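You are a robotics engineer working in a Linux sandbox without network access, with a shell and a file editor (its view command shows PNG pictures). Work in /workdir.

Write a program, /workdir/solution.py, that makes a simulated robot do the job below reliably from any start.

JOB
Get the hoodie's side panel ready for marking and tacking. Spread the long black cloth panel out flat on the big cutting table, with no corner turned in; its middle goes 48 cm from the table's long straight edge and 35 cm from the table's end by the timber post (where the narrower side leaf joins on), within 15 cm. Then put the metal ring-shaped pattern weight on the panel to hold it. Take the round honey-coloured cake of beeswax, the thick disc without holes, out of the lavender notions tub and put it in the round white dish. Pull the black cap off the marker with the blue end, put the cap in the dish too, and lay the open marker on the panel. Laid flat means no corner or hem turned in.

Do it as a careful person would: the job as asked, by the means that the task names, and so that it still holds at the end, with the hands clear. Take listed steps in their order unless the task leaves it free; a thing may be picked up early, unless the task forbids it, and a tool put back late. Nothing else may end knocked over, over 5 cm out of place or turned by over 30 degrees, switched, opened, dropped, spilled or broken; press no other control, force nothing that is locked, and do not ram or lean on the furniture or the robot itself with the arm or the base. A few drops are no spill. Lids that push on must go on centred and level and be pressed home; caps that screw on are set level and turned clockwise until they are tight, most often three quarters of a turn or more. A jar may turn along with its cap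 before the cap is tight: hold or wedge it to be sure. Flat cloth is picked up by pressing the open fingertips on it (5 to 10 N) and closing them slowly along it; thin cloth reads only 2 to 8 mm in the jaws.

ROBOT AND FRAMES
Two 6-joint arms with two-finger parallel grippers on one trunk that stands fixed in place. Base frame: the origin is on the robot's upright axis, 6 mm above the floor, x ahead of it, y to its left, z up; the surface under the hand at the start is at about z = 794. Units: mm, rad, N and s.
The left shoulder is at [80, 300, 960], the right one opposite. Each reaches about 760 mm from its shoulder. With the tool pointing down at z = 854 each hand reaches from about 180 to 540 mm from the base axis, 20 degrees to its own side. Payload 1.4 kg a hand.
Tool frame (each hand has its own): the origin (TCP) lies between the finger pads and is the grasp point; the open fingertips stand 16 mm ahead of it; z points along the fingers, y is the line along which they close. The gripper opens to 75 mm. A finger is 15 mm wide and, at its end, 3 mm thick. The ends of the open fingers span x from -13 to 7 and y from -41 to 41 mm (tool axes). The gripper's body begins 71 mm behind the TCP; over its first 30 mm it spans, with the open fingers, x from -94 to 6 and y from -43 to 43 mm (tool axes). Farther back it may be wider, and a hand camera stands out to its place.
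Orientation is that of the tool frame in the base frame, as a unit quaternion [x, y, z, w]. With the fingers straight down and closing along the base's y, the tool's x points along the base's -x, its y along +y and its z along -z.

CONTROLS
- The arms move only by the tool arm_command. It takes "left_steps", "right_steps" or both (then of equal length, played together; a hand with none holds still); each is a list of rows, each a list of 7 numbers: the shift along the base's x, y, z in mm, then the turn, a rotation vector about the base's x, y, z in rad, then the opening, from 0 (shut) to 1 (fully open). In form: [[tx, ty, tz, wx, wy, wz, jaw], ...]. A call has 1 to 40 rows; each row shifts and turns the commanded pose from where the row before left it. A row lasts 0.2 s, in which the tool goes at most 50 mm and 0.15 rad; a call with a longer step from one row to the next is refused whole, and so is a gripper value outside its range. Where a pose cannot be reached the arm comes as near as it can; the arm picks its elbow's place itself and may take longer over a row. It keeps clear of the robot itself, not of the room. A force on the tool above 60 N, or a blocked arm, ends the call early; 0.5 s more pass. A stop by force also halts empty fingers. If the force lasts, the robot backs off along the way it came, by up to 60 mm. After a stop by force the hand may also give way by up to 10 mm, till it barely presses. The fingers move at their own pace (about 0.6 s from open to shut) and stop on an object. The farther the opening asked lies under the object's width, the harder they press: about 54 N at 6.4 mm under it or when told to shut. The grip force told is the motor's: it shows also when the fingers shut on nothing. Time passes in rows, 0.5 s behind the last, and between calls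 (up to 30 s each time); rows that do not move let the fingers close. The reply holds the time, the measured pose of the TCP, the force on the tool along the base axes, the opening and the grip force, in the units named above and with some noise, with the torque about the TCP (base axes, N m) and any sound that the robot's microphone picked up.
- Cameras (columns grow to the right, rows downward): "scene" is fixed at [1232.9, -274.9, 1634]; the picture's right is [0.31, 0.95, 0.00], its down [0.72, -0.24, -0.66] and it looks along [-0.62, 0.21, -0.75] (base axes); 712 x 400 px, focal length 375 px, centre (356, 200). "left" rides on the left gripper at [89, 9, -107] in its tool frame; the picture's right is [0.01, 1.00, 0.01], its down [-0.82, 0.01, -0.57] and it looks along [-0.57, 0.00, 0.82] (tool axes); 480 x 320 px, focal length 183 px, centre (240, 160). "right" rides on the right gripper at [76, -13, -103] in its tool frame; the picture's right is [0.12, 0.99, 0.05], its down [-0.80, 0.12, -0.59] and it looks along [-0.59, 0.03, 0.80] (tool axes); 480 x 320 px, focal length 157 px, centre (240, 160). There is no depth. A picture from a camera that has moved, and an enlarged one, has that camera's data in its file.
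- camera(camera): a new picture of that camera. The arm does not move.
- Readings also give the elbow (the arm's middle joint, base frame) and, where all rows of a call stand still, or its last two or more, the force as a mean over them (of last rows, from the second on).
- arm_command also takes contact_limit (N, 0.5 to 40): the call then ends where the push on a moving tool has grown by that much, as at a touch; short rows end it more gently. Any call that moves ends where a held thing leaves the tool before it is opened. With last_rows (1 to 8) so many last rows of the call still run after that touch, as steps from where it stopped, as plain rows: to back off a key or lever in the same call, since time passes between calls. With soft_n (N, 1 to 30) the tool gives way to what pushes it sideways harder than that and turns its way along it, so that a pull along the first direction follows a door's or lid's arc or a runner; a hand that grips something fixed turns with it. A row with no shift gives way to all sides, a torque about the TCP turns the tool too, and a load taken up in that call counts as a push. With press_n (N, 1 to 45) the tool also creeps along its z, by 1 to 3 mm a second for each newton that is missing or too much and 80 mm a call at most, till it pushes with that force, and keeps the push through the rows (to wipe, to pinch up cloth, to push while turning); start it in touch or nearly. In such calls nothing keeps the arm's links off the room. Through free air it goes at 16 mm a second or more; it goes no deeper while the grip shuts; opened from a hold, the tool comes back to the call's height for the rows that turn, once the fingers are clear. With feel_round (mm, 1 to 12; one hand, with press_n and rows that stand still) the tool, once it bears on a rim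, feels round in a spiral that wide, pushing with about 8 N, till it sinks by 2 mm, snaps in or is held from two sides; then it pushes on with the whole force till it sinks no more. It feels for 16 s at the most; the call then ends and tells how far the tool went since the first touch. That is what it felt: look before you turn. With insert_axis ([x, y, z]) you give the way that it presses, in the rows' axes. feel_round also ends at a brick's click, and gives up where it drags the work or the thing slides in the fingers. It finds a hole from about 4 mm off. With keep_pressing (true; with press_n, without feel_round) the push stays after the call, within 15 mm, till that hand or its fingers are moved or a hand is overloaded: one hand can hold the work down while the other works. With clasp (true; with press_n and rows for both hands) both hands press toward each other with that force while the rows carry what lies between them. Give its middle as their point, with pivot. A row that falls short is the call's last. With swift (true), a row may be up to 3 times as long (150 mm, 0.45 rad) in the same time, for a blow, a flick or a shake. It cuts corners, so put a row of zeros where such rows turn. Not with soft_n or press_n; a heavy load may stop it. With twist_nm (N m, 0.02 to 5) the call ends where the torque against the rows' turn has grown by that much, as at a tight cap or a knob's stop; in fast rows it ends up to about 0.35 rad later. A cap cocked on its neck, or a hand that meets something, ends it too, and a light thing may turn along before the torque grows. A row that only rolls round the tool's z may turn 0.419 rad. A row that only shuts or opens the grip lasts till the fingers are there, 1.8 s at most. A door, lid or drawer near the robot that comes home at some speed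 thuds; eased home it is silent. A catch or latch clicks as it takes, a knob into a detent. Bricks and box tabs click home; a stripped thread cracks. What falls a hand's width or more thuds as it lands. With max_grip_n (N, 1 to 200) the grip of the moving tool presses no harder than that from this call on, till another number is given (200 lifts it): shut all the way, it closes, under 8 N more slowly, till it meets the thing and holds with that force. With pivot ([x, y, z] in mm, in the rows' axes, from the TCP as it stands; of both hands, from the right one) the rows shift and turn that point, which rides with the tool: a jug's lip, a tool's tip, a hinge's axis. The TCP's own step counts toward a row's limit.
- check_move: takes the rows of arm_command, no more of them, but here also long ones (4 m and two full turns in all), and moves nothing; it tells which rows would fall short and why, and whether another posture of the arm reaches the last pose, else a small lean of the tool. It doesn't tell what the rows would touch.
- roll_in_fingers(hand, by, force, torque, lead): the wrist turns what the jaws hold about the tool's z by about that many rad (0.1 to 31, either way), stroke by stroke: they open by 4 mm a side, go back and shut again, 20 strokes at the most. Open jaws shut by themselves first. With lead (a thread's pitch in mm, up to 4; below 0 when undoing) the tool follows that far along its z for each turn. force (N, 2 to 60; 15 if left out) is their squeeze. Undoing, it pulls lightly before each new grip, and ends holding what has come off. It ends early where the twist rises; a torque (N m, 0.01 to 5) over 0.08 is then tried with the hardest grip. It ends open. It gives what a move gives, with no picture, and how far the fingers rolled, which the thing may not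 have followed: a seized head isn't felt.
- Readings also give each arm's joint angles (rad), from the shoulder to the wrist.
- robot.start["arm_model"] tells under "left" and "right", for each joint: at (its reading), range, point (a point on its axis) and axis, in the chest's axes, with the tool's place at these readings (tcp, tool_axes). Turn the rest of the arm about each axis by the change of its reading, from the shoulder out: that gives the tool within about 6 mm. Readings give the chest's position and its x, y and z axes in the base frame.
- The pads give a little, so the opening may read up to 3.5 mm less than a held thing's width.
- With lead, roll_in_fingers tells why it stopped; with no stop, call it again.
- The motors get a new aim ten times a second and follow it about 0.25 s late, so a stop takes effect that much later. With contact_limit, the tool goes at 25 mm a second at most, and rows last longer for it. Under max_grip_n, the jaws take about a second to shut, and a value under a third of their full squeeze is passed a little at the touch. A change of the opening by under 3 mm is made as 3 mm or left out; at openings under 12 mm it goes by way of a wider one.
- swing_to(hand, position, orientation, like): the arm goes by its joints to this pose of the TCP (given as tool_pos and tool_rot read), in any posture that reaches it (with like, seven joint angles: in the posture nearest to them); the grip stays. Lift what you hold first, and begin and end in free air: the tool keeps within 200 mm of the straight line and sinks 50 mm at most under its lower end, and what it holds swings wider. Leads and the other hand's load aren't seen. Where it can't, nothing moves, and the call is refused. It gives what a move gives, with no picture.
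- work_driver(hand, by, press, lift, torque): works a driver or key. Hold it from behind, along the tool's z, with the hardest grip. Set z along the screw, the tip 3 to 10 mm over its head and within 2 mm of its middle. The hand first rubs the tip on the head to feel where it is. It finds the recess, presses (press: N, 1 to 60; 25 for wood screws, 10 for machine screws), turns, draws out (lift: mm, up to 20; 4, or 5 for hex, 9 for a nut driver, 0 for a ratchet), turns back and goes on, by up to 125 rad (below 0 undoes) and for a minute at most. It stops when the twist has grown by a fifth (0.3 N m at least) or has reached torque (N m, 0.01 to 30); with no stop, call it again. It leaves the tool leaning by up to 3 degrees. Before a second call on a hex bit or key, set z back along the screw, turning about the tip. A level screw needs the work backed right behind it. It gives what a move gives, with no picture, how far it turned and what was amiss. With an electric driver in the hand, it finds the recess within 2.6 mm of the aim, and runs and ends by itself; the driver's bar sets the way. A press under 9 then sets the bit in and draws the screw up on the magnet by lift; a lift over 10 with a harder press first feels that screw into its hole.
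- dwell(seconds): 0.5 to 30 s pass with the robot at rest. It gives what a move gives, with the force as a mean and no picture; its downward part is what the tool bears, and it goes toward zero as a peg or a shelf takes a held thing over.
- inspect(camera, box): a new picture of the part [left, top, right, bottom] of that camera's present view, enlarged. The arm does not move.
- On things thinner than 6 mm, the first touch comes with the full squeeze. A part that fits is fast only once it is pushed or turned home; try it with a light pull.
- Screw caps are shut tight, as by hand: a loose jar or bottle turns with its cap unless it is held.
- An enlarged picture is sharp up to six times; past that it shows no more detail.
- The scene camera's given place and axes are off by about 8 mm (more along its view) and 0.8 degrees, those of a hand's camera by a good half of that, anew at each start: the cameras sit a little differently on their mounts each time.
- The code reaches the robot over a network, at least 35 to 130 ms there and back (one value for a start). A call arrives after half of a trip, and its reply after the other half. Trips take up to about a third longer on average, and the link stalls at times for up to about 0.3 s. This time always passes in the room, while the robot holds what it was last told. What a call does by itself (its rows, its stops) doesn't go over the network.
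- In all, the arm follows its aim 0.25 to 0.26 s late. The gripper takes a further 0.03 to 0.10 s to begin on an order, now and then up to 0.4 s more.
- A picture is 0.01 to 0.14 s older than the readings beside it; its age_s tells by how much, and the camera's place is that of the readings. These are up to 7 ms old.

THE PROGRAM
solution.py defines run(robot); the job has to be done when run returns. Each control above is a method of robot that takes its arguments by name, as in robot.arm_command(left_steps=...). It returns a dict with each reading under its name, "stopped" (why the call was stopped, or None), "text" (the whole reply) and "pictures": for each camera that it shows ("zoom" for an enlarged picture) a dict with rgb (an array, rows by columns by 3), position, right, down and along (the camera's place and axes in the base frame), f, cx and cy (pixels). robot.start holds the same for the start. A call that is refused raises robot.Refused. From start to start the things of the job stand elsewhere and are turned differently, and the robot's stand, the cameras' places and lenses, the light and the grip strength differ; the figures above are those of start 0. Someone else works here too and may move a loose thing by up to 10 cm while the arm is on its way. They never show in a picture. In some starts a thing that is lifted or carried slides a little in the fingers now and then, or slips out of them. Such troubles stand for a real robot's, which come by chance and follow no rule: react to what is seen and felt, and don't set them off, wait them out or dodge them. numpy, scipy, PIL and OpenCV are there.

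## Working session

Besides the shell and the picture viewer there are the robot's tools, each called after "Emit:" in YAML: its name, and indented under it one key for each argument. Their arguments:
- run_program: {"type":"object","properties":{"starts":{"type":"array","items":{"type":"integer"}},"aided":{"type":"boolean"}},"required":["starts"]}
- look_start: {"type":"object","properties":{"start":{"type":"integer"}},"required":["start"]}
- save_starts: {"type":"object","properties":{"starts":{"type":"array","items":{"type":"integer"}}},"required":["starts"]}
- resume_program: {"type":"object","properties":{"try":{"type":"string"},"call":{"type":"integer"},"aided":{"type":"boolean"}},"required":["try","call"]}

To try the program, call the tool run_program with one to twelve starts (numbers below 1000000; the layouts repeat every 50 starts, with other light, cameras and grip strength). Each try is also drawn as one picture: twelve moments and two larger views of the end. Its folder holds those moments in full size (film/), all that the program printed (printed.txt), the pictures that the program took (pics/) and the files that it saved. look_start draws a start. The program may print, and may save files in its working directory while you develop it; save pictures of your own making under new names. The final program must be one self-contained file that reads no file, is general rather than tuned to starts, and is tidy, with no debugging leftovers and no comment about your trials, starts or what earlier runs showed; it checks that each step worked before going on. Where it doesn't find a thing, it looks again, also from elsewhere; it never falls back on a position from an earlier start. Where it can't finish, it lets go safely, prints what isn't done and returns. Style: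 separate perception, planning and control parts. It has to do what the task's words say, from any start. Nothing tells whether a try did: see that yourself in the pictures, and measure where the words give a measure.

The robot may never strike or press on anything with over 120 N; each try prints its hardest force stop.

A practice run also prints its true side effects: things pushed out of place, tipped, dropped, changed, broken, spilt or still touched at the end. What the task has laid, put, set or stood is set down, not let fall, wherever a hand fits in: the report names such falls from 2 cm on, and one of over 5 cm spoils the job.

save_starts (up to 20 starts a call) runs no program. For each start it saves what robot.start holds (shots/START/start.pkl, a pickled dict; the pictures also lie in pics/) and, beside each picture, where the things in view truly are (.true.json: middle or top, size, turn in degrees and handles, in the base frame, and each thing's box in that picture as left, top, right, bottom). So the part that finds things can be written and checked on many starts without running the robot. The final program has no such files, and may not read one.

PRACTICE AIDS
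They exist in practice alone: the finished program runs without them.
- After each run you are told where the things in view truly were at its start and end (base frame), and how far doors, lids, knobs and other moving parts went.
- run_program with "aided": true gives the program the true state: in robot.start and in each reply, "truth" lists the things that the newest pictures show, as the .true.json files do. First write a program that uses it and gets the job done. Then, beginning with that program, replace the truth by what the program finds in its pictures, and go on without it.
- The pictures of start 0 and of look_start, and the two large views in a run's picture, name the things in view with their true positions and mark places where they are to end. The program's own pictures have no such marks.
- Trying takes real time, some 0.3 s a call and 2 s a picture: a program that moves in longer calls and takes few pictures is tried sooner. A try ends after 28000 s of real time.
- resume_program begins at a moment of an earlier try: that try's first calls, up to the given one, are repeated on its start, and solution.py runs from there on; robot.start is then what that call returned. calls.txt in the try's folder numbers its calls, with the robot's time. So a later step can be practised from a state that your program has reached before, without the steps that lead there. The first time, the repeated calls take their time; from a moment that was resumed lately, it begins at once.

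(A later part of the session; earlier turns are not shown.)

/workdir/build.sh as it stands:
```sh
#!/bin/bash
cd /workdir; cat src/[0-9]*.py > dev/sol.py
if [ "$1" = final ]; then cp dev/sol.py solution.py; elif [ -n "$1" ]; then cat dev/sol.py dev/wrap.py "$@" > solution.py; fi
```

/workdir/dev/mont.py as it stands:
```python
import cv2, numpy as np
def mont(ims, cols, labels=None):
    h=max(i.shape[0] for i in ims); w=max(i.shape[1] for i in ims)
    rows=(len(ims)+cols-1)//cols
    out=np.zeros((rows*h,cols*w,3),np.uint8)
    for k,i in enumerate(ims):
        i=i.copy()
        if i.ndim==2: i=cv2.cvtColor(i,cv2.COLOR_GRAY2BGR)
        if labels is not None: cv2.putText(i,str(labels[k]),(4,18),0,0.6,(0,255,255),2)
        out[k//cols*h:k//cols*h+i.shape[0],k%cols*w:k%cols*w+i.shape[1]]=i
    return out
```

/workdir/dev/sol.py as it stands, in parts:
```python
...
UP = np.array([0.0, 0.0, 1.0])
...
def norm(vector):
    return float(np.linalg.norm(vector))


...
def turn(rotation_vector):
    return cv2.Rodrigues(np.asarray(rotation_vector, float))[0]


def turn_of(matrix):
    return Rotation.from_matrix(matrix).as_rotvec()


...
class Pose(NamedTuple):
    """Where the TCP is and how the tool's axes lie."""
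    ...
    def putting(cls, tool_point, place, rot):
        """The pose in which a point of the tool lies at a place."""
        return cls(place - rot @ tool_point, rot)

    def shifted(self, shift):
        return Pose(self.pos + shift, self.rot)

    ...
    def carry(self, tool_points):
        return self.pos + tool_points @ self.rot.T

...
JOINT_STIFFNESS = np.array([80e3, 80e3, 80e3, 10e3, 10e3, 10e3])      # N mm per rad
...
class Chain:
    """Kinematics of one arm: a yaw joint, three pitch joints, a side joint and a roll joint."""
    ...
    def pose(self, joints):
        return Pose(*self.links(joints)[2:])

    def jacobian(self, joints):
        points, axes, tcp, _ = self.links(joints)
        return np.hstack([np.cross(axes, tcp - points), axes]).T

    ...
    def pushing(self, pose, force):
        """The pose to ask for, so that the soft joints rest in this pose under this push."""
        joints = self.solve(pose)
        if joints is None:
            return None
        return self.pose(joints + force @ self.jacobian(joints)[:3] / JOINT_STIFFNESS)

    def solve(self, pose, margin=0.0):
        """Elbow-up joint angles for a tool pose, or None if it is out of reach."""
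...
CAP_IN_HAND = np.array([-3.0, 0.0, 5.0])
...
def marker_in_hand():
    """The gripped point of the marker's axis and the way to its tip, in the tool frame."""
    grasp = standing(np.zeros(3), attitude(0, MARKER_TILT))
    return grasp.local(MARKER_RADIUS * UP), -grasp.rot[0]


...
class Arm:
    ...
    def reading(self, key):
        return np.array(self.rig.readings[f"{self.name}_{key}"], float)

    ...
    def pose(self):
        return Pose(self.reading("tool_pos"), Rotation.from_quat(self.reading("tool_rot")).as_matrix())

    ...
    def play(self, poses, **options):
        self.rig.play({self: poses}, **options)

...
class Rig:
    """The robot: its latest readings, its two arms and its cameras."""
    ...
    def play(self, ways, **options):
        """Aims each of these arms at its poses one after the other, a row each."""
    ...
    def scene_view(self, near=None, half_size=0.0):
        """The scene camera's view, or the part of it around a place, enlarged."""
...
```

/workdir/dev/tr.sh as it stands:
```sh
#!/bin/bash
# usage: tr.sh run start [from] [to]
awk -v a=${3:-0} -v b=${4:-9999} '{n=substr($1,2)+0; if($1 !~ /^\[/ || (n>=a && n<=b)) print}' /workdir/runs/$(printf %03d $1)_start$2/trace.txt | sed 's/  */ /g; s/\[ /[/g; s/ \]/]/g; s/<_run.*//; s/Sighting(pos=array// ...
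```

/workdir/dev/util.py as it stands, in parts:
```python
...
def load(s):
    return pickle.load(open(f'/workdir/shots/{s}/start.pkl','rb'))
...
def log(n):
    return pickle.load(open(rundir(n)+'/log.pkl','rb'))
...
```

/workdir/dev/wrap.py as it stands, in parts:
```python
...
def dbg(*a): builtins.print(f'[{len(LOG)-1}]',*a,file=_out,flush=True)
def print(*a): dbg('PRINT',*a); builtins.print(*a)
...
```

```bash
cd /workdir && W=330 dev/tr.sh 11 24 128 160; W=330 dev/tr.sh 11 19 133 160; tail -25 runs/011_start24/calls.txt | cut -c1-160
```

```text
[128] t=176 r n=1 [422.4 -272.2 858.1] lag [-2.7 -0.2 0.1] [0. 0.4 -0.5] o 14.0 move<settle<open_marker
[129] t=176 r n=1 [425. -272.4 860.1] lag [-2.6 0.2 -0.6] [0.2 0.4 -0.2] o 14.0 move<settle<open_marker
[130] t=182 l n=24 [302.3 -148.6 923.3] lag [-0.1 2.2 1.9] [0.4 0.3 0.1] o 46.0 travel<take_cap<open_marker
[131] t=183 l n=5 [368.4 -214.9 926.8] lag [0.1 -0.5 7.3] [-0.6 -0.1 0.5] o 46.0 move<take_cap<open_marker
[132] find_cap ([371.8, -205. , 857.3]), axis=array([-0.6, 0.8, 0.]), capped=False)
[133] t=185 l n=3 [408.7 -175.8 897.5] lag [-0.2 1.7 -7.2] [0.6 0.6 0.3] o 46.0 move<take_cap<open_marker
[134] find_cap ([369.5, -203. , 857.3]), axis=array([-0.8, 0.6, 0.]), capped=False)
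[134] cap [370.1 -203.3 858.9] [-4.9 -3.3 1.6] 1.0230953888495942
[135] t=186 l n=4 [365.1 -189.6 885.3] lag [-0.4 2.3 -7.8] [0.6 0.8 -0.1] o 46.0 move<take_cap<open_marker
[136] t=187 l n=3 [367.4 -198.8 874.5] lag [0.1 2.5 5.4] [-0.2 0.1 -0.2] o 46.0 move<settle<take_cap<open_marker
[137] t=188 l n=2 [367.1 -199.8 861.5] lag [0.2 1.7 5.7] [-0.2 0.1 -0.1] o 46.0 move<settle<take_cap<open_marker
[138] t=190 l n=4 [364.5 -200.2 858.5] lag [-2.4 1.3 2.7] [-0.1 0.3 -0.1] o 15.6 grip<take_cap<open_marker
[139] pull 2.0 1.319822072580277 [(array([1.2, -0.8, 0.5]), array([-0. , -0.1, 0.])), (array([2.3, -1.6, 0.8]), array([-0.2, -0.5, -0.1]))] [372.0, -200.0, 854.0]
[140] pull 4.0 2.980010715404243 [(array([-0.2, -0.9, -0.1]), array([0.1, 0. , -0.3])), (array([3. , -2.1, 0.3]), array([-0.3, -0.4, -0.4]))] [371.0, -199.0, 854.0]
[141] pull 6.0 4.5579211757074685 [(array([-1.4, -0.9, -0.8]), array([0.2, 0.2, -0.4])), (array([3.3, -2.9, -0.1]), array([-0.4, -0.3, -0.6]))] [372.0, -200.0, 853.0]
[142] pull 8.0 6.214525386029073 [(array([-2.2, -0.2, -2.9]), array([0.3, 0.5, -0.4])), (array([3.3, -3.7, -0.7]), array([-0.5, -0.2, -0.7]))] [371.0, -200.0, 852.0]
[143] pull 10.0 7.077806276443976 [(array([-2.9, -0.1, -2.4]), array([0.5, 0.6, -0.5])), (array([3.7, -3.8, -0.4]), array([-0.6, -0.2, -0.8]))] [372.0, -200.0, 853.0]
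[144] pull 12.0 8.163293175186782 [(array([-3.4, 0.5, -2.4]), array([0.6, 0.7, -0.7])), (array([3.7, -4.2, -0.1]), array([-0.4, -0.3, -0.9]))] [371.0, -199.0, 853.0]
[145] pull 14.0 9.17418855833805 [(array([-4.4, 0.6, -3.8]), array([0.6, 0.7, -0.7])), (array([3.8, -4.5, -0.3]), array([-0.6, -0.5, -0.9]))] [371.0, -199.0, 852.0]
[146] pull 16.0 10.15097880631467 [(array([-5.4, 1.2, -3.4]), array([1. , 1.3, -0.7])), (array([3.6, -4.5, -0.5]), array([-0.5, -0.3, -0.9]))] [371.0, -199.0, 853.0]
[147] pull 18.0 10.80733596613458 [(array([-5.8, 0.9, -3.9]), array([0.9, 1.1, -0.7])), (array([4.1, -4.9, -0.8]), array([-0.7, -0.2, -1.2]))] [371.0, -199.0, 852.0]
[148] pull 20.0 11.739655248915428 [(array([-6.7, 1.4, -5.4]), array([1. , 1.5, -0.9])), (array([3.7, -5.2, -1.9]), array([-0.8, -0.1, -1.2]))] [370.0, -199.0, 851.0]
[149] pull 22.0 12.972682843539793 [(array([-7.8, 1.8, -4.8]), array([1. , 1.5, -0.9])), (array([3.8, -5.4, -1.4]), array([-0.6, -0.1, -1.1]))] [370.0, -199.0, 852.0]
[150] pull 24.0 14.009922898081687 [(array([-8.2, 2. , -5.]), array([1.1, 1.5, -0.9])), (array([4.3, -5.8, -1.1]), array([-0.7, -0.2, -1.3]))] [370.0, -199.0, 852.0]
[151] TEXT ['stopped in row 4 (left hand): the arm was blocked; the commanded pose is now the measured one']
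[151] Traceback (most recent call last):
 File "solution.py", line 1587, in run
 try: (globals().get('main') or _run)(Spy(robot))
 ~~~~~~~~~~~~~~~~~~~~~~~~~~~~~~~^^^^^^^^^^^^
 File "solution.py", line 1544, in run
 step()
 ~~~~^^
 File "solution.py", line 1509, in open_marker
 self.rig.pull_apart(puller, holder, holder.pose.rot @ to_tip)
 ~~~~~~~~~~~~~~~~~~~^^^^^^^^^^^^^^^^^^^^^^^^^^^^^^^^^^^^^^^^^^
 File "solution.py", line 1115, in pull_apart
 self.play({arm: [arm.chain.pushing(aims[arm], (force - less) * signs[arm] * direction)
 ~~~~~~~~~^^^^^^^^^^^^^^^^^^^^^^^^^^^^^^^^^^^^^^^^^^^^^^^^^^^^^^^^^^^^^^^^^^^^^^^^^^^^^
 for less in (1.5, 1.0, 0.5, 0.0)] for arm in starts})
 ^^^^^^^^^^^^^^^^^^^^^^^^^^^^^^^^^^^^^^^^^^^^^^^^^^^^^
 File "solution.py", line 1107, in play
 need(not cut_short, cut_short)
 ~~~~^^^^^^^^^^^^^^^^^^^^^^^^^^
 File "solution.py", line 963, in need
 raise Trouble(trouble)
<run_path>.Trouble: stopped in row 4 (left hand): the arm was blocked; the commanded pose is now the measured one

[151] PRINT CRASH line 963, in need
 raise Trouble(trouble)
<run_path>.Trouble: stopped in row 4 (left hand): the arm was blocked; the commanded pose is now the measured one

[133] t=172 r n=14 [353.3 -349.7 869.4] lag [2.1 -2.9 -1.4] [-0.5 0.6 -0.1] o 13.7 travel<open_marker
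[134] t=173 r n=1 [350.7 -346.9 870.4] lag [1.6 -3. -1.8] [-0.2 0.8 0.] o 13.7 move<settle<open_marker
[135] t=180 l n=28 [234.8 -224.2 930.2] lag [1.6 2.5 0.9] [0.5 -0.2 0.1] o 46.0 travel<take_cap<open_marker
[136] t=181 l n=5 [307.4 -276.8 932.1] lag [-1.6 -1.7 3.7] [-0.3 -0.2 0.1] o 46.0 move<take_cap<open_marker
[137] find_cap ([290.7, -309.7, 864.6]), axis=array([-0.9, 0.4, 0.]), capped=False)
[138] t=182 l n=3 [346.9 -240.8 890.2] lag [-1.1 0. -8.4] [0.9 0.8 0.3] o 46.0 move<take_cap<open_marker
[139] find_cap ([289.1, -300.7, 864.6]), axis=array([-1. , 0.3, 0.]), capped=False)
[139] cap [288.1 -307.4 881.6] [-11.9 -32.4 17.] 0.01570546533173605
[140] t=185 l n=7 [293.4 -288. 918.6] lag [2.1 0.6 4.8] [-0.6 -0. -0.1] o 46.0 move<take_cap<open_marker
[141] t=186 l n=4 [287. -301.1 885.8] lag [3.5 2. 7.] [-0.7 -0.2 -0.2] o 46.0 move<settle<take_cap<open_marker
[142] t=187 l n=1 [285. -303.3 882.3] lag [3. 1.2 5.6] [-0.4 -0.2 0.] o 46.0 move<settle<take_cap<open_marker
[143] t=189 l n=4 [284.4 -305. 880.8] lag [2.4 -0.5 4.1] [-0.7 0. -0.1] o 15.3 grip<take_cap<open_marker
[144] pull 2.0 0.7211350053798801 [(array([-2.1, 0.5, -0.4]), array([0.3, 0.2, -0.3])), (array([-1.1, 0.4, -0.4]), array([-0.1, -0.2, -0.4]))] [292.0, -286.0, 866.0]
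[145] pull 4.0 1.1554446316999518 [(array([-2.5, -0.7, -1.1]), array([-0. , -0. , -0.5])), (array([-1.3, -1.2, -0.9]), array([-0.5, -0.2, -0.5]))] [293.0, -287.0, 865.0]
[146] pull 6.0 2.6809322047132773 [(array([-4.3, -0.9, -2.4]), array([-0.1, 0.1, -0.7])), (array([-1.8, -2.3, -1.9]), array([-0.8, -0.2, -0.7]))] [292.0, -287.0, 864.0]
[147] pull 8.0 4.139178121311209 [(array([-5.2, 0.4, -2.2]), array([0.4, 0.4, -0.7])), (array([-2.1, -2.4, -2.3]), array([-0.8, 0.1, -0.9]))] [292.0, -286.0, 865.0]
[148] pull 10.0 5.218785916305585 [(array([-6.1, 1.5, -0.8]), array([0.8, 0.4, -0.8])), (array([-1.8, -1.7, -1.]), array([-0.5, -0.2, -0.6]))] [292.0, -285.0, 866.0]
[149] pull 12.0 5.682044545164203 [(array([-6.4, 1. , -1.]), array([0.8, 0.4, -0.8])), (array([-1.5, -2.3, -1.2]), array([-0.7, -0.2, -0.7]))] [292.0, -285.0, 866.0]
[150] pull 14.0 6.7211331859209915 [(array([-6.9, 0.5, -1.2]), array([0.5, 0.5, -1.])), (array([-1.1, -3.4, -1.5]), array([-1.1, -0.3, -0.7]))] [293.0, -286.0, 866.0]
[151] pull 16.0 7.528865543210571 [(array([-7.7, 0.6, -2.1]), array([0.6, 0.7, -1.1])), (array([-1. , -3.6, -1.5]), array([-1.2, -0.2, -0.7]))] [293.0, -286.0, 866.0]
[152] pull 18.0 8.199530515643687 [(array([-8.3, 1.1, -0.6]), array([0.8, 0.8, -1.3])), (array([-0.8, -3.3, -1.]), array([-1. , -0.3, -0.7]))] [293.0, -285.0, 867.0]
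[153] pull 20.0 9.225227322588081 [(array([-9.3, 1.2, -1.8]), array([0.7, 0.8, -1.3])), (array([-0.8, -3.7, -1.6]), array([-1.3, -0.3, -0.8]))] [293.0, -285.0, 866.0]
[154] pull 22.0 10.187264671897026 [(array([-10.1, 1.8, -1.7]), array([1. , 0.8, -1.5])), (array([-0.7, -3.6, -1.3]), array([-1.2, -0.3, -0.9]))] [293.0, -285.0, 867.0]
[155] TEXT ["left hand out of reach, approached as far as the arm can: row 4 (row 4: the arm would meet the robot's body; short by 4.0 mm and 0.017 rad)"]
[155] Traceback (most recent call last):
 File "solution.py", line 1587, in run
 try: (globals().get('main') or _run)(Spy(robot))
 ~~~~~~~~~~~~~~~~~~~~~~~~~~~~~~~^^^^^^^^^^^^
 File "solution.py", line 1544, in run
 step()
 ~~~~^^
 File "solution.py", line 1509, in open_marker
 self.rig.pull_apart(puller, holder, holder.pose.rot @ to_tip)
 ~~~~~~~~~~~~~~~~~~~^^^^^^^^^^^^^^^^^^^^^^^^^^^^^^^^^^^^^^^^^^
 File "solution.py", line 1115, in pull_apart
 self.play({arm: [arm.chain.pushing(aims[arm], (force - less) * signs[arm] * direction)
 ~~~~~~~~~^^^^^^^^^^^^^^^^^^^^^^^^^^^^^^^^^^^^^^^^^^^^^^^^^^^^^^^^^^^^^^^^^^^^^^^^^^^^^
 for less in (1.5, 1.0, 0.5, 0.0)] for arm in starts})
 ^^^^^^^^^^^^^^^^^^^^^^^^^^^^^^^^^^^^^^^^^^^^^^^^^^^^^
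 File "solution.py", line 1107, in play
 need(not cut_short, cut_short)
 ~~~~^^^^^^^^^^^^^^^^^^^^^^^^^^
 File "solution.py", line 963, in need
 raise Trouble(trouble)
<run_path>.Trouble: an arm fell short of its aim

[155] PRINT CRASH t_short)
 ~~~~^^^^^^^^^^^^^^^^^^^^^^^^^^
 File "solution.py", line 963, in need
 raise Trouble(trouble)
<run_path>.Trouble: an arm fell short of its aim

127 174.8 s arm_command
128 175.6 s arm_command
129 176.3 s arm_command
130 181.9 s arm_command
131 183.4 s arm_command
132 183.5 s camera
133 184.7 s arm_command
134 184.7 s camera
135 186.2 s arm_command
136 187.3 s arm_command
137 188.3 s arm_command
138 190.4 s arm_command
139 191.8 s arm_command
140 193.2 s arm_command
141 194.5 s arm_command
142 195.9 s arm_command
143 197.2 s arm_command
144 198.6 s arm_command
145 199.9 s arm_command
146 201.3 s arm_command
147 202.7 s arm_command
148 204.0 s arm_command
149 205.4 s arm_command
150 206.7 s arm_command
151 208.0 s arm_command
```

```bash
cd /workdir && cat dev/util.py | head -60; cat > dev/t_pull.py <<'E'
import sys; sys.path.insert(0,'dev')
import pickle, numpy as np
from sol import *
np.set_printoptions(precision=2,suppress=True,linewidth=200)
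for run,a,b in (('011_start24',138,151),('011_start19',143,155)):
    L=pickle.load(open(f'runs/{run}/log.pkl','rb'))
    st=L[0][1]
    for h in ('left','right'):
        ch=Chain(st['arm_model'][h],np.array(st['chest position']))
        if run.endswith('24') and h=='left': print(ch.limits.T, ch.points, ch.tcp)
        P=lambda r:Pose(np.array(r[h+'_tool_pos']),Rotation.from_quat(r[h+'_tool_rot']).as_matrix())
        aim=P(L[a][1])
        for i in range(a+1,b+1):
            r=L[i][1]
            for row in r['kw'][h+'_steps']:
                aim=Pose(aim.pos+row[:3],turn(row[3:6])@aim.rot)
            if i in(a+1,a+5,b-1,b):
                p=P(r); q=np.array(r[h+'_joint angles'])[ch.used]
                qa=ch.solve(aim)
                print(run,h,i,'lag',round(norm(aim.pos-p.pos)),round(norm(turn_of(aim.rot@p.rot.T)),2),'q',q,'dq',qa-q,'F',r[h+'_wrist_force'],r[h+'_torque'])
E
python3 dev/t_pull.py
```

```text
import json,pickle,numpy as np,cv2
from mont import mont
np.set_printoptions(precision=2,suppress=True,linewidth=200)
def load(s):
    return pickle.load(open(f'/workdir/shots/{s}/start.pkl','rb'))
def truth(s):
    T={}
    for c in ('left','right','scene'):
        for t in json.load(open(f'/workdir/shots/{s}/pics/000_{c}.true.json'))['things']: T[t['name']]=t
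    return T
def proj(p,X):
    d=np.asarray(X,float)-p['position']
    z=d@p['along']
    return np.stack([p['cx']+p['f']*(d@p['right'])/z,p['cy']+p['f']*(d@p['down'])/z],-1)
def ortho(p,z,o,ex,ey,xs,ys):
    X,Y=np.meshgrid(xs,ys,indexing='ij')
    P=np.zeros(X.shape+(3,));P[...,:2]=np.asarray(o)[:2]+X[...,None]*ex+Y[...,None]*ey;P[...,2]=z
    uv=(proj(p,P)-0.5).astype(np.float32)
    return cv2.remap(np.ascontiguousarray(p['rgb'][...,::-1]),uv[...,0],uv[...,1],cv2.INTER_CUBIC)
import glob,os
def rundir(n):
    return glob.glob(f'/workdir/runs/{int(n):03d}_*')[0]
def log(n):
    return pickle.load(open(rundir(n)+'/log.pkl','rb'))
def bgr(p): return np.ascontiguousarray(p['rgb'][...,::-1])
from scipy.optimize import least_squares
from scipy.spatial.transform import Rotation as Rot
_A=np.linspace(0,2*np.pi,90)
def circ(c,r,z): return np.c_[c[0]+r*np.cos(_A),c[1]+r*np.sin(_A),np.full(len(_A),z)]
def shape_pts(t):
    n=t['name']
    if 'box' not in t or 'centre' not in t: return None
    c=t['centre']
    if n=='black side panel': return np.array(t['own_corners'])
    z0,z1=t['foot_top_z']
    if t.get('tilt',0)>3 and 'marker' not in n: return None
    if n in('pattern weight','spool of thread','reel of ribbon','spare button','cake of beeswax'): return np.r_[circ(c,t['size'][0]/2,z0+.5),circ(c,t['size'][0]/2,z1-(3 if 'wax' in n else .5))]
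    if n=='sorting dish': return np.r_[circ(c,59.3,z1-1),circ(c,30,z0)]
    if n=='purple bead': return np.concatenate([circ(c,(z1-z0)/2*np.cos(a),c[2]+(z1-z0)/2*np.sin(a)) for a in np.linspace(-1.5,1.5,13)])
def moved(p,x):
    R=Rot.from_rotvec(np.radians(x[3:6])).as_matrix()
    return dict(p,position=p['position']+x[:3],right=R@p['right'],down=R@p['down'],along=R@p['along'])
def true_cam(p,things):
    it=[(shape_pts(t),np.array(t['box'],float),t['name']) for t in things if 'box' in t]; it=[i for i in it if i[0] is not None]
    H,W=p['rgb'].shape[:2]
    def res(x):
        q=moved(p,x);o=[]
        for P,b,n in it:
            uv=proj(q,P); e=np.r_[uv.min(0),uv.max(0)]-(b+[0,0,1,1])
            ok=np.array([b[0]>1,b[1]>1,b[2]<W-2,b[3]<H-2])
            if ok.all(): o+=list(e)
        return np.r_[o,x[:3]/30,x[3:]/10]
    x=np.zeros(6)
    for fs in (8,2,.7): r=least_squares(res,x,loss='cauchy',f_scale=fs);x=r.x
    return x,r.fun[:-6]
[[-2.58 -1.54  0.03 -1.54  0.03 -2.06]
 [ 3.02  2.06  3.05  1.54  3.11  2.06]] [[  60.   300.1  919.1]
 [  80.   300.   960. ]
 [ 115.8  299.8 1221.6]
 [ 349.2  298.6 1126. ]
 [ 389.1  298.5 1052.2]
 [ 349.7  298.4 1016.7]] [306.4 298.1 885.5]
011_start24 left 139 lag 16 0.05 q [0.99 0.93 1.04 0.55 1.49 0.2 ] dq [ 0.   -0.    0.02  0.04 -0.01  0.  ] F [-0.4, 1.0, 0.3] [0.02, -0.03, -0.02]
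011_start24 left 143 lag 67 0.25 q [0.99 0.94 1.04 0.56 1.49 0.19] dq [ 0.01  0.    0.04  0.2  -0.02  0.01] F [6.4, -9.0, 1.3] [-0.01, 0.0, -0.07]
011_start24 left 150 lag 153 0.6 q [0.99 0.94 1.04 0.57 1.48 0.2 ] dq [ 0.02  0.02  0.09  0.49 -0.06  0.  ] F [9.4, -12.2, 0.0] [-0.12, 0.0, -0.12]
011_start24 left 151 lag 176 0.7 q [0.99 0.94 1.04 0.52 1.49 0.2 ] dq [ 0.02  0.02  0.09  0.58 -0.08 -0.  ] F [-1.1, 1.1, 0.1] [-0.1, 0.05, -0.04]
011_start24 right 139 lag 8 0.04 q [-0.33  0.42  2.65 -0.97  0.8   1.11] dq [-0.01 -0.01 -0.   -0.01  0.03  0.  ] F [-2.2, 2.0, 0.1] [0.01, -0.03, -0.01]
011_start24 right 143 lag 51 0.21 q [-0.33  0.42  2.65 -0.96  0.81  1.11] dq [-0.03 -0.02 -0.03 -0.08  0.14  0.  ] F [-5.5, 7.7, -0.5] [0.05, -0.08, 0.06]
011_start24 right 150 lag 130 0.53 q [-0.34  0.42  2.65 -0.96  0.82  1.11] dq [-0.08 -0.03 -0.08 -0.2   0.35  0.  ] F [-13.3, 15.1, -1.5] [0.13, -0.01, 0.25]
011_start24 right 151 lag 146 0.6 q [-0.34  0.42  2.64 -0.94  0.79  1.09] dq [-0.08 -0.04 -0.08 -0.25  0.41  0.02] F [-0.5, -0.4, -0.7] [0.03, -0.1, 0.15]
011_start19 left 144 lag 11 0.04 q [1.12 1.17 0.6  0.64 1.31 0.52] dq [ 0.   -0.    0.01  0.03 -0.01  0.  ] F [-0.2, 1.5, 0.3] [-0.01, -0.06, -0.02]
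011_start19 left 148 lag 59 0.22 q [1.12 1.16 0.6  0.65 1.3  0.52] dq [ 0.02  0.01  0.03  0.17 -0.07  0.  ] F [6.2, -8.8, 0.5] [-0.04, 0.02, -0.07]
011_start19 left 154 lag 127 0.5 q [1.13 1.17 0.6  0.65 1.29 0.51] dq [ 0.05  0.01  0.06  0.39 -0.16  0.01] F [4.6, 2.2, -0.9] [-0.25, 0.16, -0.27]
011_start19 left 155 lag 138 0.55 q [1.13 1.16 0.6  0.65 1.29 0.51] dq [ 0.06  0.02  0.07  0.43 -0.17  0.01] F [6.6, -2.2, 0.9] [-0.05, 0.07, -0.15]
011_start19 right 144 lag 13 0.04 q [-0.61  0.03  2.55  0.06  0.85  0.54] dq [-0.    0.   -0.02 -0.02  0.01 -0.01] F [0.4, 2.5, -1.3] [0.04, 0.06, 0.04]
011_start19 right 148 lag 60 0.24 q [-0.61  0.02  2.55  0.06  0.85  0.54] dq [-0.02 -0.   -0.06 -0.16  0.08  0.  ] F [-4.9, 6.0, -2.1] [0.06, 0.08, 0.11]
011_start19 right 154 lag 134 0.52 q [-0.61  0.02  2.55  0.05  0.86  0.53] dq [-0.05 -0.02 -0.1  -0.36  0.18  0.01] F [-12.3, 13.5, 0.0] [-0.06, 0.15, 0.23]
011_start19 right 155 lag 146 0.57 q [-0.61  0.02  2.55  0.05  0.87  0.54] dq [-0.05 -0.02 -0.11 -0.39  0.2   0.  ] F [-13.4, 17.0, -0.4] [0.14, 0.22, 0.24]
```

```bash
cd /workdir && cat > dev/t_pull.py <<'E'
import sys; sys.path.insert(0,'dev')
import pickle, numpy as np
from sol import *
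np.set_printoptions(precision=2,suppress=True,linewidth=200)
for run,a,b in (('011_start24',138,151),('011_start19',143,155)):
    L=pickle.load(open(f'runs/{run}/log.pkl','rb'))
    st=L[0][1]
    for h in ('left','right'):
        ch=Chain(st['arm_model'][h],np.array(st['chest position']))
        P=lambda r:Pose(np.array(r[h+'_tool_pos']),Rotation.from_quat(r[h+'_tool_rot']).as_matrix())
        aim=P(L[a][1])
        for i in range(a+1,b):
            r=L[i][1]
            for row in r['kw'][h+'_steps']:
                aim=Pose(aim.pos+row[:3],turn(row[3:6])@aim.rot)
            if (i-a)%2==1:
                p=P(r); q=np.array(r[h+'_joint angles'])[ch.used]
                qa=ch.solve(aim); J=ch.jacobian(q)
                w=np.r_[r[h+'_wrist_force'],np.array(r[h+'_torque'])*1000]
                print(run[-2:],h[0],i,'Kdq',(qa-q)*JOINT_STIFFNESS/1000,'JtF',-(J.T@w)/1000,'F',r[h+'_wrist_force'],r[h+'_opening'])
E
python3 dev/t_pull.py
```

```text
24 l 139 Kdq [ 0.31 -0.18  1.27  0.39 -0.06  0.02] JtF [ 0.09  0.06 -0.17 -0.2  -0.04  0.05] F [-0.4, 1.0, 0.3] 15.6
24 l 141 Kdq [ 0.34  0.07  2.47  1.2  -0.15  0.03] JtF [ 0.38  2.12  2.88  1.99 -0.09 -0.02] F [4.7, -6.4, 2.3] 15.6
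24 l 143 Kdq [ 0.7   0.39  3.35  2.02 -0.24  0.05] JtF [ 0.42  1.89  3.34  2.57 -0.14  0.01] F [6.4, -9.0, 1.3] 15.6
24 l 145 Kdq [ 0.98  0.88  3.84  2.9  -0.34  0.03] JtF [ 0.96  0.36  1.13  1.01 -0.21  0.06] F [3.8, -2.9, -0.3] 15.6
24 l 147 Kdq [ 1.34  1.2   5.45  3.67 -0.44  0.03] JtF [ 1.45  2.35  5.26  4.29 -0.39  0.03] F [12.3, -15.2, 0.7] 15.6
24 l 149 Kdq [ 1.54  1.68  6.1   4.51 -0.53  0.02] JtF [ 1.39  2.05  4.76  3.95 -0.43  0.04] F [11.2, -13.8, 0.3] 15.6
24 r 139 Kdq [-0.4  -0.62 -0.06 -0.09  0.32  0.  ] JtF [-0.78 -0.21 -0.88 -0.24  0.46  0.  ] F [-2.2, 2.0, 0.1] 14.0
24 r 141 Kdq [-1.6  -0.96 -1.13 -0.46  0.83  0.01] JtF [-1.54 -0.76 -1.42 -0.56  0.73 -0.04] F [-2.1, 3.7, -1.1] 14.0
24 r 143 Kdq [-2.71 -1.45 -2.29 -0.81  1.41  0.01] JtF [-3.03 -0.88 -2.68 -0.79  1.52  0.02] F [-5.5, 7.7, -0.5] 14.0
24 r 145 Kdq [-3.91 -1.63 -3.44 -1.14  2.01  0.03] JtF [-3.47 -1.88 -3.53 -1.24  1.45  0.18] F [-5.8, 8.9, -3.5] 14.0
24 r 147 Kdq [-4.95 -2.13 -4.6  -1.52  2.59  0.02] JtF [-4.28 -0.99 -3.93 -1.21  2.4  -0.16] F [-8.7, 10.6, 1.1] 14.0
24 r 149 Kdq [-5.98 -2.46 -5.6  -1.9   3.22  0.04] JtF [-6.81 -2.08 -6.24 -1.94  3.35  0.03] F [-12.6, 17.5, -0.9] 14.0
19 l 144 Kdq [ 0.17 -0.06  0.67  0.28 -0.14  0.02] JtF [ 0.19  0.11 -0.12 -0.21 -0.02  0.08] F [-0.2, 1.5, 0.3] 15.3
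19 l 146 Kdq [ 0.88  0.45  0.38  1.23 -0.42  0.02] JtF [ 1.61  0.47  0.4   0.28 -0.38  0.15] F [2.5, 0.6, 0.5] 15.3
19 l 148 Kdq [ 1.67  0.66  2.37  1.68 -0.73  0.04] JtF [ 1.75  1.18  2.17  2.17 -0.64 -0.01] F [6.2, -8.8, 0.5] 15.3
19 l 150 Kdq [ 2.39  0.72  3.22  2.5  -1.02  0.06] JtF [ 3.48  1.56  3.39  3.54 -1.38  0.05] F [11.1, -14.7, 0.2] 15.3
19 l 152 Kdq [ 3.26  0.55  5.16  3.11 -1.29  0.08] JtF [ 3.65  1.55  2.81  2.84 -1.21  0.12] F [9.9, -10.4, 0.6] 15.3
19 l 154 Kdq [ 3.97  1.19  4.84  3.92 -1.59  0.08] JtF [ 2.98 -0.4  -0.18  0.05 -0.46  0.29] F [4.6, 2.2, -0.9] 15.3
19 r 144 Kdq [-0.24  0.37 -1.5  -0.23  0.14 -0.06] JtF [-0.78 -0.49 -0.77 -0.34  0.19 -0.03] F [0.4, 2.5, -1.3] 13.7
19 r 146 Kdq [-0.51  0.13 -3.2  -0.85  0.43  0.02] JtF [-0.93 -0.56 -1.3  -0.72  0.4  -0.11] F [-1.2, 3.2, -0.5] 13.7
19 r 148 Kdq [-1.26 -0.27 -4.42 -1.59  0.83  0.01] JtF [-1.6  -1.29 -3.25 -1.56  0.51  0.07] F [-4.9, 6.0, -2.1] 13.7
19 r 150 Kdq [-2.01 -0.66 -5.72 -2.23  1.1   0.04] JtF [-2.44 -1.41 -4.39 -2.2   1.1   0.01] F [-7.3, 9.3, -1.2] 13.7
19 r 152 Kdq [-2.76 -0.97 -6.87 -2.92  1.49  0.05] JtF [-2.92 -1.63 -5.36 -2.77  1.33  0.01] F [-9.5, 11.1, -0.7] 13.7
19 r 154 Kdq [-3.67 -1.35 -8.33 -3.59  1.81  0.05] JtF [-3.52 -1.71 -6.42 -3.31  1.54  0.16] F [-12.3, 13.5, 0.0] 13.7
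```

```bash
cd /workdir && python3 - <<'E'
import pickle
L=pickle.load(open('runs/011_start24/log.pkl','rb'))
for i in (0,134,138,150,151):
    print(i,L[i][0][:30],list(L[i][1]['pictures']))
    for t in L[i][1].get('truth') or []:
        if 'marker' in t['name']: print('  ',t)
print(L[138][1]['text'])
E
cat dev/none.py; ls runs/011_start24 runs/011_start24/pics | head -30
```

```text
0 start ['scene', 'right', 'left']
   {'name': 'fabric marker', 'centre': [390.0, -233.0, 811.0], 'size': [15.0, 15.0, 127.0], 'yaw': -84.0, 'tilt': 90, 'foot_top_z': [801.0, 820.0]}
   {'name': 'marker cap', 'centre': [336.0, -238.0, 811.0], 'size': [19.0, 16.0, 38.0], 'yaw': -84.0, 'tilt': 90, 'foot_top_z': [800.0, 821.0]}
134 hand_view<take_cap<open_marker ['left']
   {'name': 'fabric marker', 'centre': [406.0, -240.0, 855.0], 'size': [15.0, 15.0, 127.0], 'yaw': -135.0, 'tilt': 92, 'foot_top_z': [842.0, 868.0]}
   {'name': 'marker cap', 'centre': [370.0, -199.0, 853.0], 'size': [19.0, 16.0, 38.0], 'yaw': -135.0, 'tilt': 92, 'foot_top_z': [840.0, 866.0]}
138 grip<take_cap<open_marker []
   {'name': 'fabric marker', 'centre': [406.0, -240.0, 855.0], 'size': [15.0, 15.0, 127.0], 'yaw': -135.0, 'tilt': 92, 'foot_top_z': [842.0, 868.0]}
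   {'name': 'marker cap', 'centre': [370.0, -199.0, 854.0], 'size': [19.0, 16.0, 38.0], 'yaw': -135.0, 'tilt': 92, 'foot_top_z': [840.0, 867.0]}
150 pull_apart<open_marker<_run_co []
   {'name': 'fabric marker', 'centre': [406.0, -240.0, 853.0], 'size': [15.0, 15.0, 127.0], 'yaw': -135.0, 'tilt': 92, 'foot_top_z': [840.0, 866.0]}
   {'name': 'marker cap', 'centre': [370.0, -199.0, 852.0], 'size': [19.0, 16.0, 38.0], 'yaw': -135.0, 'tilt': 92, 'foot_top_z': [839.0, 865.0]}
151 pull_apart<open_marker<_run_co []
   {'name': 'fabric marker', 'centre': [406.0, -245.0, 852.0], 'size': [15.0, 15.0, 127.0], 'yaw': -134.0, 'tilt': 92, 'foot_top_z': [839.0, 865.0]}
   {'name': 'marker cap', 'centre': [370.0, -204.0, 851.0], 'size': [19.0, 16.0, 38.0], 'yaw': -134.0, 'tilt': 93, 'foot_top_z': [838.0, 864.0]}
t: 190.4
left_tool_pos: [364.5, -200.2, 858.5]
left_tool_rot: [0.377, 0.873, -0.202, 0.235]
left_wrist_force: [-3.2, 5.2, 0.2]
left_mean force: [-2.51, 3.83, -0.02]
left_torque: [0.05, 0.04, -0.03]
left_opening: 15.6
left_grasp_force: 42.1
left_joint angles: [0.988, 0.929, 0.0, 1.044, 0.545, 1.492, 0.195]
left_elbow: [187.0, 107.1, 1118.0]
right_tool_pos: [425.0, -272.6, 860.2]
right_tool_rot: [0.393, 0.728, 0.476, 0.299]
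right_wrist_force: [-0.7, 1.4, 0.3]
right_mean force: [-0.96, 0.85, -0.04]
right_torque: [-0.04, -0.03, -0.11]
right_opening: 14.0
right_grasp_force: 50.6
right_joint angles: [-0.33, 0.414, 0.0, 2.655, -0.962, 0.803, 1.114]
right_elbow: [179.0, -340.7, 1202.1]
left joints allow a turn about the tool's z of: [2.269, -1.92]
chest position: [-0.0, 0.1, 960.0]
chest axes: [[1.0, 0.0, 0.0], [0.0, 1.0, 0.0], [0.0, 0.0, 1.0]]

runs/011_start24:
calls.pkl
calls.txt
film
film.png
log.pkl
pics
printed.txt
solution.py
trace.txt

runs/011_start24/pics:
000_left.json
000_left.png
000_right.json
000_right.png
000_scene.json
000_scene.png
006_scene.json
006_scene.png
007_scene.json
007_scene.png
009_left.json
009_left.png
012_left.json
012_left.png
014_left.json
014_left.png
016_left.json
016_left.png
```

```bash
cd /workdir && cat > dev/x_pull1.py <<'E'
def main(robot):
    rig=Rig(robot); L,R=rig.arms
    for a in rig.arms: a.jaw=0.0
    def shots():
        robot.inspect(camera='left',box=[140,120,340,300]); robot.inspect(camera='right',box=[100,120,380,320])
        rig.scene_view(L.pose.pos,80)
    def st(tag):
        c,m=TRUTH['marker cap'],TRUTH['fabric marker']
        dbg(tag,'sep',round(norm(np.array(c['centre'])-m['centre']),1),c['centre'],'par',round((L.pose.pos-R.pose.pos)@d,1),'FL',L.reading('mean force'),'FR',R.reading('mean force'),L.opening,R.opening)
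    shots()
    d=R.pose.rot@marker_in_hand()[1]
    aims={a:a.aim for a in rig.arms}; sg={L:1,R:-1}
    f0=0
    for f in (5,10,15,20,22):
        rig.play({a:[a.chain.pushing(aims[a],x*sg[a]*d) for x in list(np.linspace(f0,f,6))+[f]*4] for a in rig.arms}); f0=f
        st(f)
    shots()
    for k in range(3):
        rig.play({a:[a.aim]*15 for a in rig.arms}); st('wait')
    shots()
E
python3 - <<'E'
import pickle
L=pickle.load(open('/workdir/runs/011_start24/log.pkl','rb'))
st=L[0][1]
import numpy as np
sc={k:(v.tolist() if hasattr(v,'tolist') else v) for k,v in st['pictures']['scene'].items() if k!='rgb'}
def tl(x):
    if isinstance(x,dict): return {k:tl(v) for k,v in x.items()}
    return x.tolist() if hasattr(x,'tolist') else x
open('/workdir/dev/resume.py','w').write(f'''
_ARM_MODEL={tl(st['arm_model'])!r}
_Rig_init=Rig.__init__
def _init(self,robot):
    if 'arm_model' not in robot.start: robot.start=dict(robot.start,arm_model=_ARM_MODEL)
    if 'scene' not in robot.start['pictures']: robot.start=dict(robot.start,pictures=robot.camera(camera='scene')['pictures'])
    _Rig_init(self,robot)
Rig.__init__=_init
''')
E
./build.sh dev/resume.py dev/x_pull1.py
```

```text
(no output)
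```

Emit:
resume_program:
  try: "011_start24"
  call: 138
  aided: true

```text
start 24: the program ran to its end; ended at 215 s after 18 calls; force stops 0; side effects: marker blue is still touched; marker blue/cap is still touched; marker blue lies mostly off the cloth; picture: runs/012_start24/film.png
truly, at the start (base frame, mm): black side panel middle [553.0, -351.0, 805.0], its own corners [[379.0, -307.0, 805.0], [388.0, -419.0, 805.0], [724.0, -389.0, 805.0], [715.0, -277.0, 805.0]], 100% lying open; left end of the cutting table top [770.0, -84.0, 803.0], turned -83.0 degrees; pattern weight middle [494.0, -192.0, 807.0], turned -96.0 degrees; cake of beeswax middle [485.0, 116.0, 815.0], turned -78.0 degrees; sorting dish top [484.0, -23.0, 810.0], turned -102.0 degrees; fabric marker middle [390.0, -233.0, 811.0], turned -84.0 degrees; spool of thread middle [368.0, 288.0, 832.0], turned -89.0 degrees; thread cone middle [391.0, 235.0, 852.0], turned -89.0 degrees; marker cap middle [336.0, -238.0, 811.0], turned -84.0 degrees; spare button middle [334.0, 212.0, 809.0], turned -89.0 degrees; spool of thread middle [417.0, 296.0, 832.0], turned -89.0 degrees; spool of thread middle [430.0, 335.0, 832.0], turned -89.0 degrees; thimble middle [370.0, 187.0, 817.0], turned -89.0 degrees; spare button middle [340.0, 179.0, 808.0], turned -59.0 degrees; thread cone middle [480.0, 306.0, 852.0], turned -89.0 degrees; card of bias binding middle [457.0, 233.0, 812.0], turned -81.0 degrees
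truly, at the end (base frame, mm): black side panel middle [655.0, -137.0, 805.0], its own corners [[528.0, -263.0, 805.0], [628.0, -313.0, 805.0], [774.0, -9.0, 805.0], [674.0, 40.0, 805.0]], 100% lying open; left end of the cutting table top [770.0, -84.0, 803.0], turned -83.0 degrees; pattern weight middle [664.0, -147.0, 810.0], turned -95.0 degrees; cake of beeswax middle [500.0, -23.0, 818.0], turned -61.0 degrees; sorting dish top [489.0, -25.0, 810.0], turned -101.0 degrees; fabric marker middle [406.0, -240.0, 853.0], turned -135.0 degrees; marker cap middle [370.0, -199.0, 852.0], turned -135.0 degrees; sorting dish middle [489.0, -25.0, 821.0], turned -101.0 degrees; chalk pencil middle [460.0, 86.0, 812.0], turned -99.0 degrees; big purple bead middle [441.0, 106.0, 815.0], turned -89.0 degrees; ribbed plastic tag middle [407.0, 147.0, 809.0], turned -114.0 degrees; spare button middle [340.0, 179.0, 808.0], turned -59.0 degrees; thread cone middle [532.0, 147.0, 839.0], turned 47.0 degrees; thimble middle [370.0, 187.0, 817.0], turned -89.0 degrees; spare button middle [334.0, 212.0, 809.0], turned -89.0 degrees; thread cone middle [391.0, 235.0, 852.0], turned -89.0 degrees
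```

```bash
cd /workdir && cat runs/012_start24/trace.txt; ls runs/012_start24/pics | grep png | tr '\n' ' '; cat dev/mont.py
```

```text
[5] 5 sep 54.6 [370.0, -199.0, 854.0] par 98.3 FL [-0.5  0.9  0.1] FR [-2.6  3.2  0.1] 15.6 14.0
[6] 10 sep 55.2 [370.0, -199.0, 854.0] par 101.4 FL [ 1.6 -1.8 -0.1] FR [-7.1  7.7  0.9] 15.6 14.0
[7] 15 sep 55.2 [370.0, -199.0, 854.0] par 103.9 FL [ 6.4 -7.9  0.1] FR [-11.7  12.1   1.7] 15.6 14.0
[8] 20 sep 54.6 [370.0, -199.0, 853.0] par 106.2 FL [ 12.5 -15.2   0.5] FR [-13.2  14.7   0.9] 15.6 14.0
[9] 22 sep 54.6 [370.0, -199.0, 852.0] par 107.1 FL [ 10.1 -11.6  -0.1] FR [-14.4  16.    0.7] 15.6 14.0
[13] wait sep 54.6 [370.0, -199.0, 852.0] par 107.1 FL [  9.8 -11.4  -0.1] FR [-14.6  15.7   0.7] 15.6 14.0
[14] wait sep 54.6 [370.0, -199.0, 852.0] par 107.2 FL [  9.9 -11.4   0.1] FR [-14.4  15.7   0.6] 15.6 14.0
[15] wait sep 54.6 [370.0, -199.0, 852.0] par 107.2 FL [  9.9 -11.4  -0.1] FR [-14.4  15.7   0.6] 15.6 14.0
164_scene.png 165_zoom.png 166_zoom.png 167_zoom.png 174_zoom.png 175_zoom.png 176_zoom.png 181_zoom.png 182_zoom.png 183_zoom.png import cv2, numpy as np
def mont(ims, cols, labels=None):
    h=max(i.shape[0] for i in ims); w=max(i.shape[1] for i in ims)
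    rows=(len(ims)+cols-1)//cols
    out=np.zeros((rows*h,cols*w,3),np.uint8)
    for k,i in enumerate(ims):
        i=i.copy()
        if i.ndim==2: i=cv2.cvtColor(i,cv2.COLOR_GRAY2BGR)
        if labels is not None: cv2.putText(i,str(labels[k]),(4,18),0,0.6,(0,255,255),2)
        out[k//cols*h:k//cols*h+i.shape[0],k%cols*w:k%cols*w+i.shape[1]]=i
    return out
```

```bash
cd /workdir && cat > dev/pics.py <<'E'
import sys,glob,cv2
sys.path.insert(0,'/workdir/dev')
from mont import mont
# usage: pics.py out cols width files...
out,cols,w=sys.argv[1],int(sys.argv[2]),int(sys.argv[3])
ims=[cv2.imread(f) for f in sys.argv[4:]]
ims=[cv2.resize(i,(w,int(i.shape[0]*w/i.shape[1])),interpolation=cv2.INTER_AREA) for i in ims]
cv2.imwrite(out,mont(ims,cols,[(f.split('/')[1][-7:]+' '+f.split('/')[-1][:-4]) for f in sys.argv[4:]]))
E
python3 dev/pics.py dev/o.png 3 450 runs/012_start24/pics/{165,166,167,181,182,183}_zoom.png
```

```text
(no output)
```

View /workdir/dev/o.png

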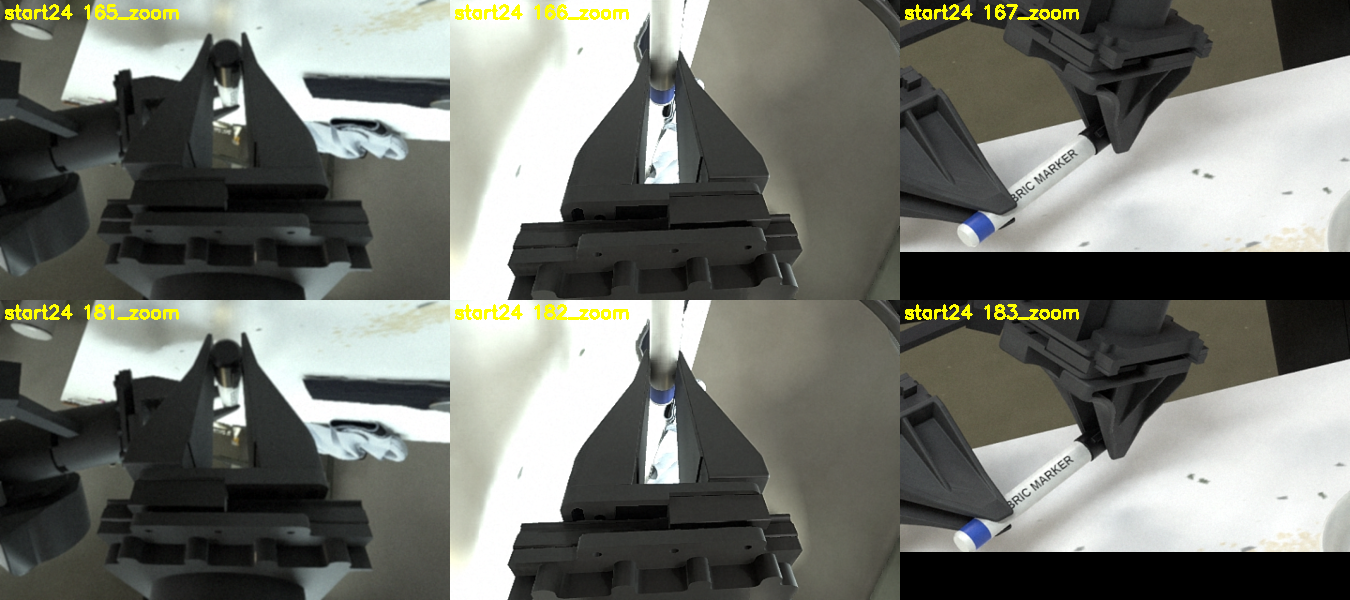

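```bash
cd /workdir && cat > dev/x_pull1.py <<'E'
def main(robot):
    rig=Rig(robot); L,R=rig.arms
    for a in rig.arms: a.jaw=0.0
    class Off(Exception): pass
    def st(tag):
        c,m=TRUTH['marker cap'],TRUTH['fabric marker']
        sep=norm(np.array(c['centre'])-m['centre'])
        dbg(tag,'sep',round(sep,1),c['centre'],c['yaw'],c['tilt'],'par',round((L.pose.pos-R.pose.pos)@d,1),'FL',L.reading('wrist_force'),'FR',R.reading('wrist_force'),L.opening,R.opening,L.reading('grasp_force'))
        if sep>70: raise Off
    d=R.pose.rot@marker_in_hand()[1]
    aims={a:a.aim for a in rig.arms}; sg={L:1,R:-1}
    def go(fs,lp=None,**k):
        rig.play({a:[a.chain.pushing((lp[i] if lp and a is L else aims[a]),x*sg[a]*d) for i,x in enumerate(fs)] for a in rig.arms},**k)
    go(np.linspace(0,21,15)); st('pre')
    side=np.cross(UP,d)
    for v in (side,UP):
        go([21]*16,[aims[L].shifted(12*np.sin(a)*v) for a in np.linspace(0,2*np.pi,16)]); st('wiggle')
    c=aims[L].carry(CAP_IN_HAND)
    go([21]*24,[Pose.putting(CAP_IN_HAND,c,turn(0.25*np.sin(a)*d)@aims[L].rot) for a in np.linspace(0,2*np.pi,24)]); st('twist')
    go(np.linspace(21,0,15)); st('back')
    L.play([L.aim]*3,max_grip_n=20); st('light')
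    go(np.linspace(0,22,25)); st('light pull')
    go([26,28,28,24,20,20,20]); st('tug28')
    go([24,28,32,28,24,20,20]); st('tug32')
    go([30,38,30,20,20],swift=True); st('tug38')
E
./build.sh dev/resume.py dev/x_pull1.py
```

```text
(no output)
```

Emit:
resume_program:
  try: "011_start24"
  call: 138
  aided: true

```text
start 24: the program ran to its end; ended at 219 s after 9 calls; force stops 1, the hardest at 91 N; side effects: marker blue is still touched; marker blue/cap is still touched; marker blue lies mostly off the cloth; picture: runs/013_start24/film.png
truly, at the start (base frame, mm): black side panel middle [553.0, -351.0, 805.0], its own corners [[379.0, -307.0, 805.0], [388.0, -419.0, 805.0], [724.0, -389.0, 805.0], [715.0, -277.0, 805.0]], 100% lying open; left end of the cutting table top [770.0, -84.0, 803.0], turned -83.0 degrees; pattern weight middle [494.0, -192.0, 807.0], turned -96.0 degrees; cake of beeswax middle [485.0, 116.0, 815.0], turned -78.0 degrees; sorting dish top [484.0, -23.0, 810.0], turned -102.0 degrees; fabric marker middle [390.0, -233.0, 811.0], turned -84.0 degrees; spool of thread middle [368.0, 288.0, 832.0], turned -89.0 degrees; thread cone middle [391.0, 235.0, 852.0], turned -89.0 degrees; marker cap middle [336.0, -238.0, 811.0], turned -84.0 degrees; spare button middle [334.0, 212.0, 809.0], turned -89.0 degrees; spool of thread middle [417.0, 296.0, 832.0], turned -89.0 degrees; spool of thread middle [430.0, 335.0, 832.0], turned -89.0 degrees; thimble middle [370.0, 187.0, 817.0], turned -89.0 degrees; spare button middle [340.0, 179.0, 808.0], turned -59.0 degrees; thread cone middle [480.0, 306.0, 852.0], turned -89.0 degrees; card of bias binding middle [457.0, 233.0, 812.0], turned -81.0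 degrees
truly, at the end (base frame, mm): black side panel middle [655.0, -137.0, 805.0], its own corners [[528.0, -263.0, 805.0], [628.0, -313.0, 805.0], [774.0, -9.0, 805.0], [674.0, 40.0, 805.0]], 100% lying open; left end of the cutting table top [770.0, -84.0, 803.0], turned -83.0 degrees; pattern weight middle [664.0, -147.0, 810.0], turned -95.0 degrees; cake of beeswax middle [500.0, -23.0, 818.0], turned -61.0 degrees; sorting dish top [489.0, -25.0, 810.0], turned -101.0 degrees; fabric marker middle [457.0, -305.0, 861.0], turned -124.0 degrees; marker cap middle [328.0, -150.0, 822.0], turned -167.0 degrees; sorting dish middle [489.0, -25.0, 821.0], turned -101.0 degrees; chalk pencil middle [460.0, 86.0, 812.0], turned -99.0 degrees; ribbed plastic tag middle [407.0, 147.0, 809.0], turned -114.0 degrees; thimble middle [370.0, 187.0, 817.0], turned -89.0 degrees; spare button middle [334.0, 212.0, 809.0], turned -89.0 degrees; thread cone middle [532.0, 147.0, 839.0], turned 47.0 degrees; thread cone middle [391.0, 235.0, 852.0], turned -89.0 degrees; card of bias binding middle [457.0, 233.0, 812.0], turned -81.0 degrees; notions tub middle [496.0, 224.0, 829.0], turned -89.0 degrees
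CRASH stopped in row 3 (left hand): the force on the tool passed its limit at 91 N (the readings are from after the stop); the commanded pose is now the measured one
```

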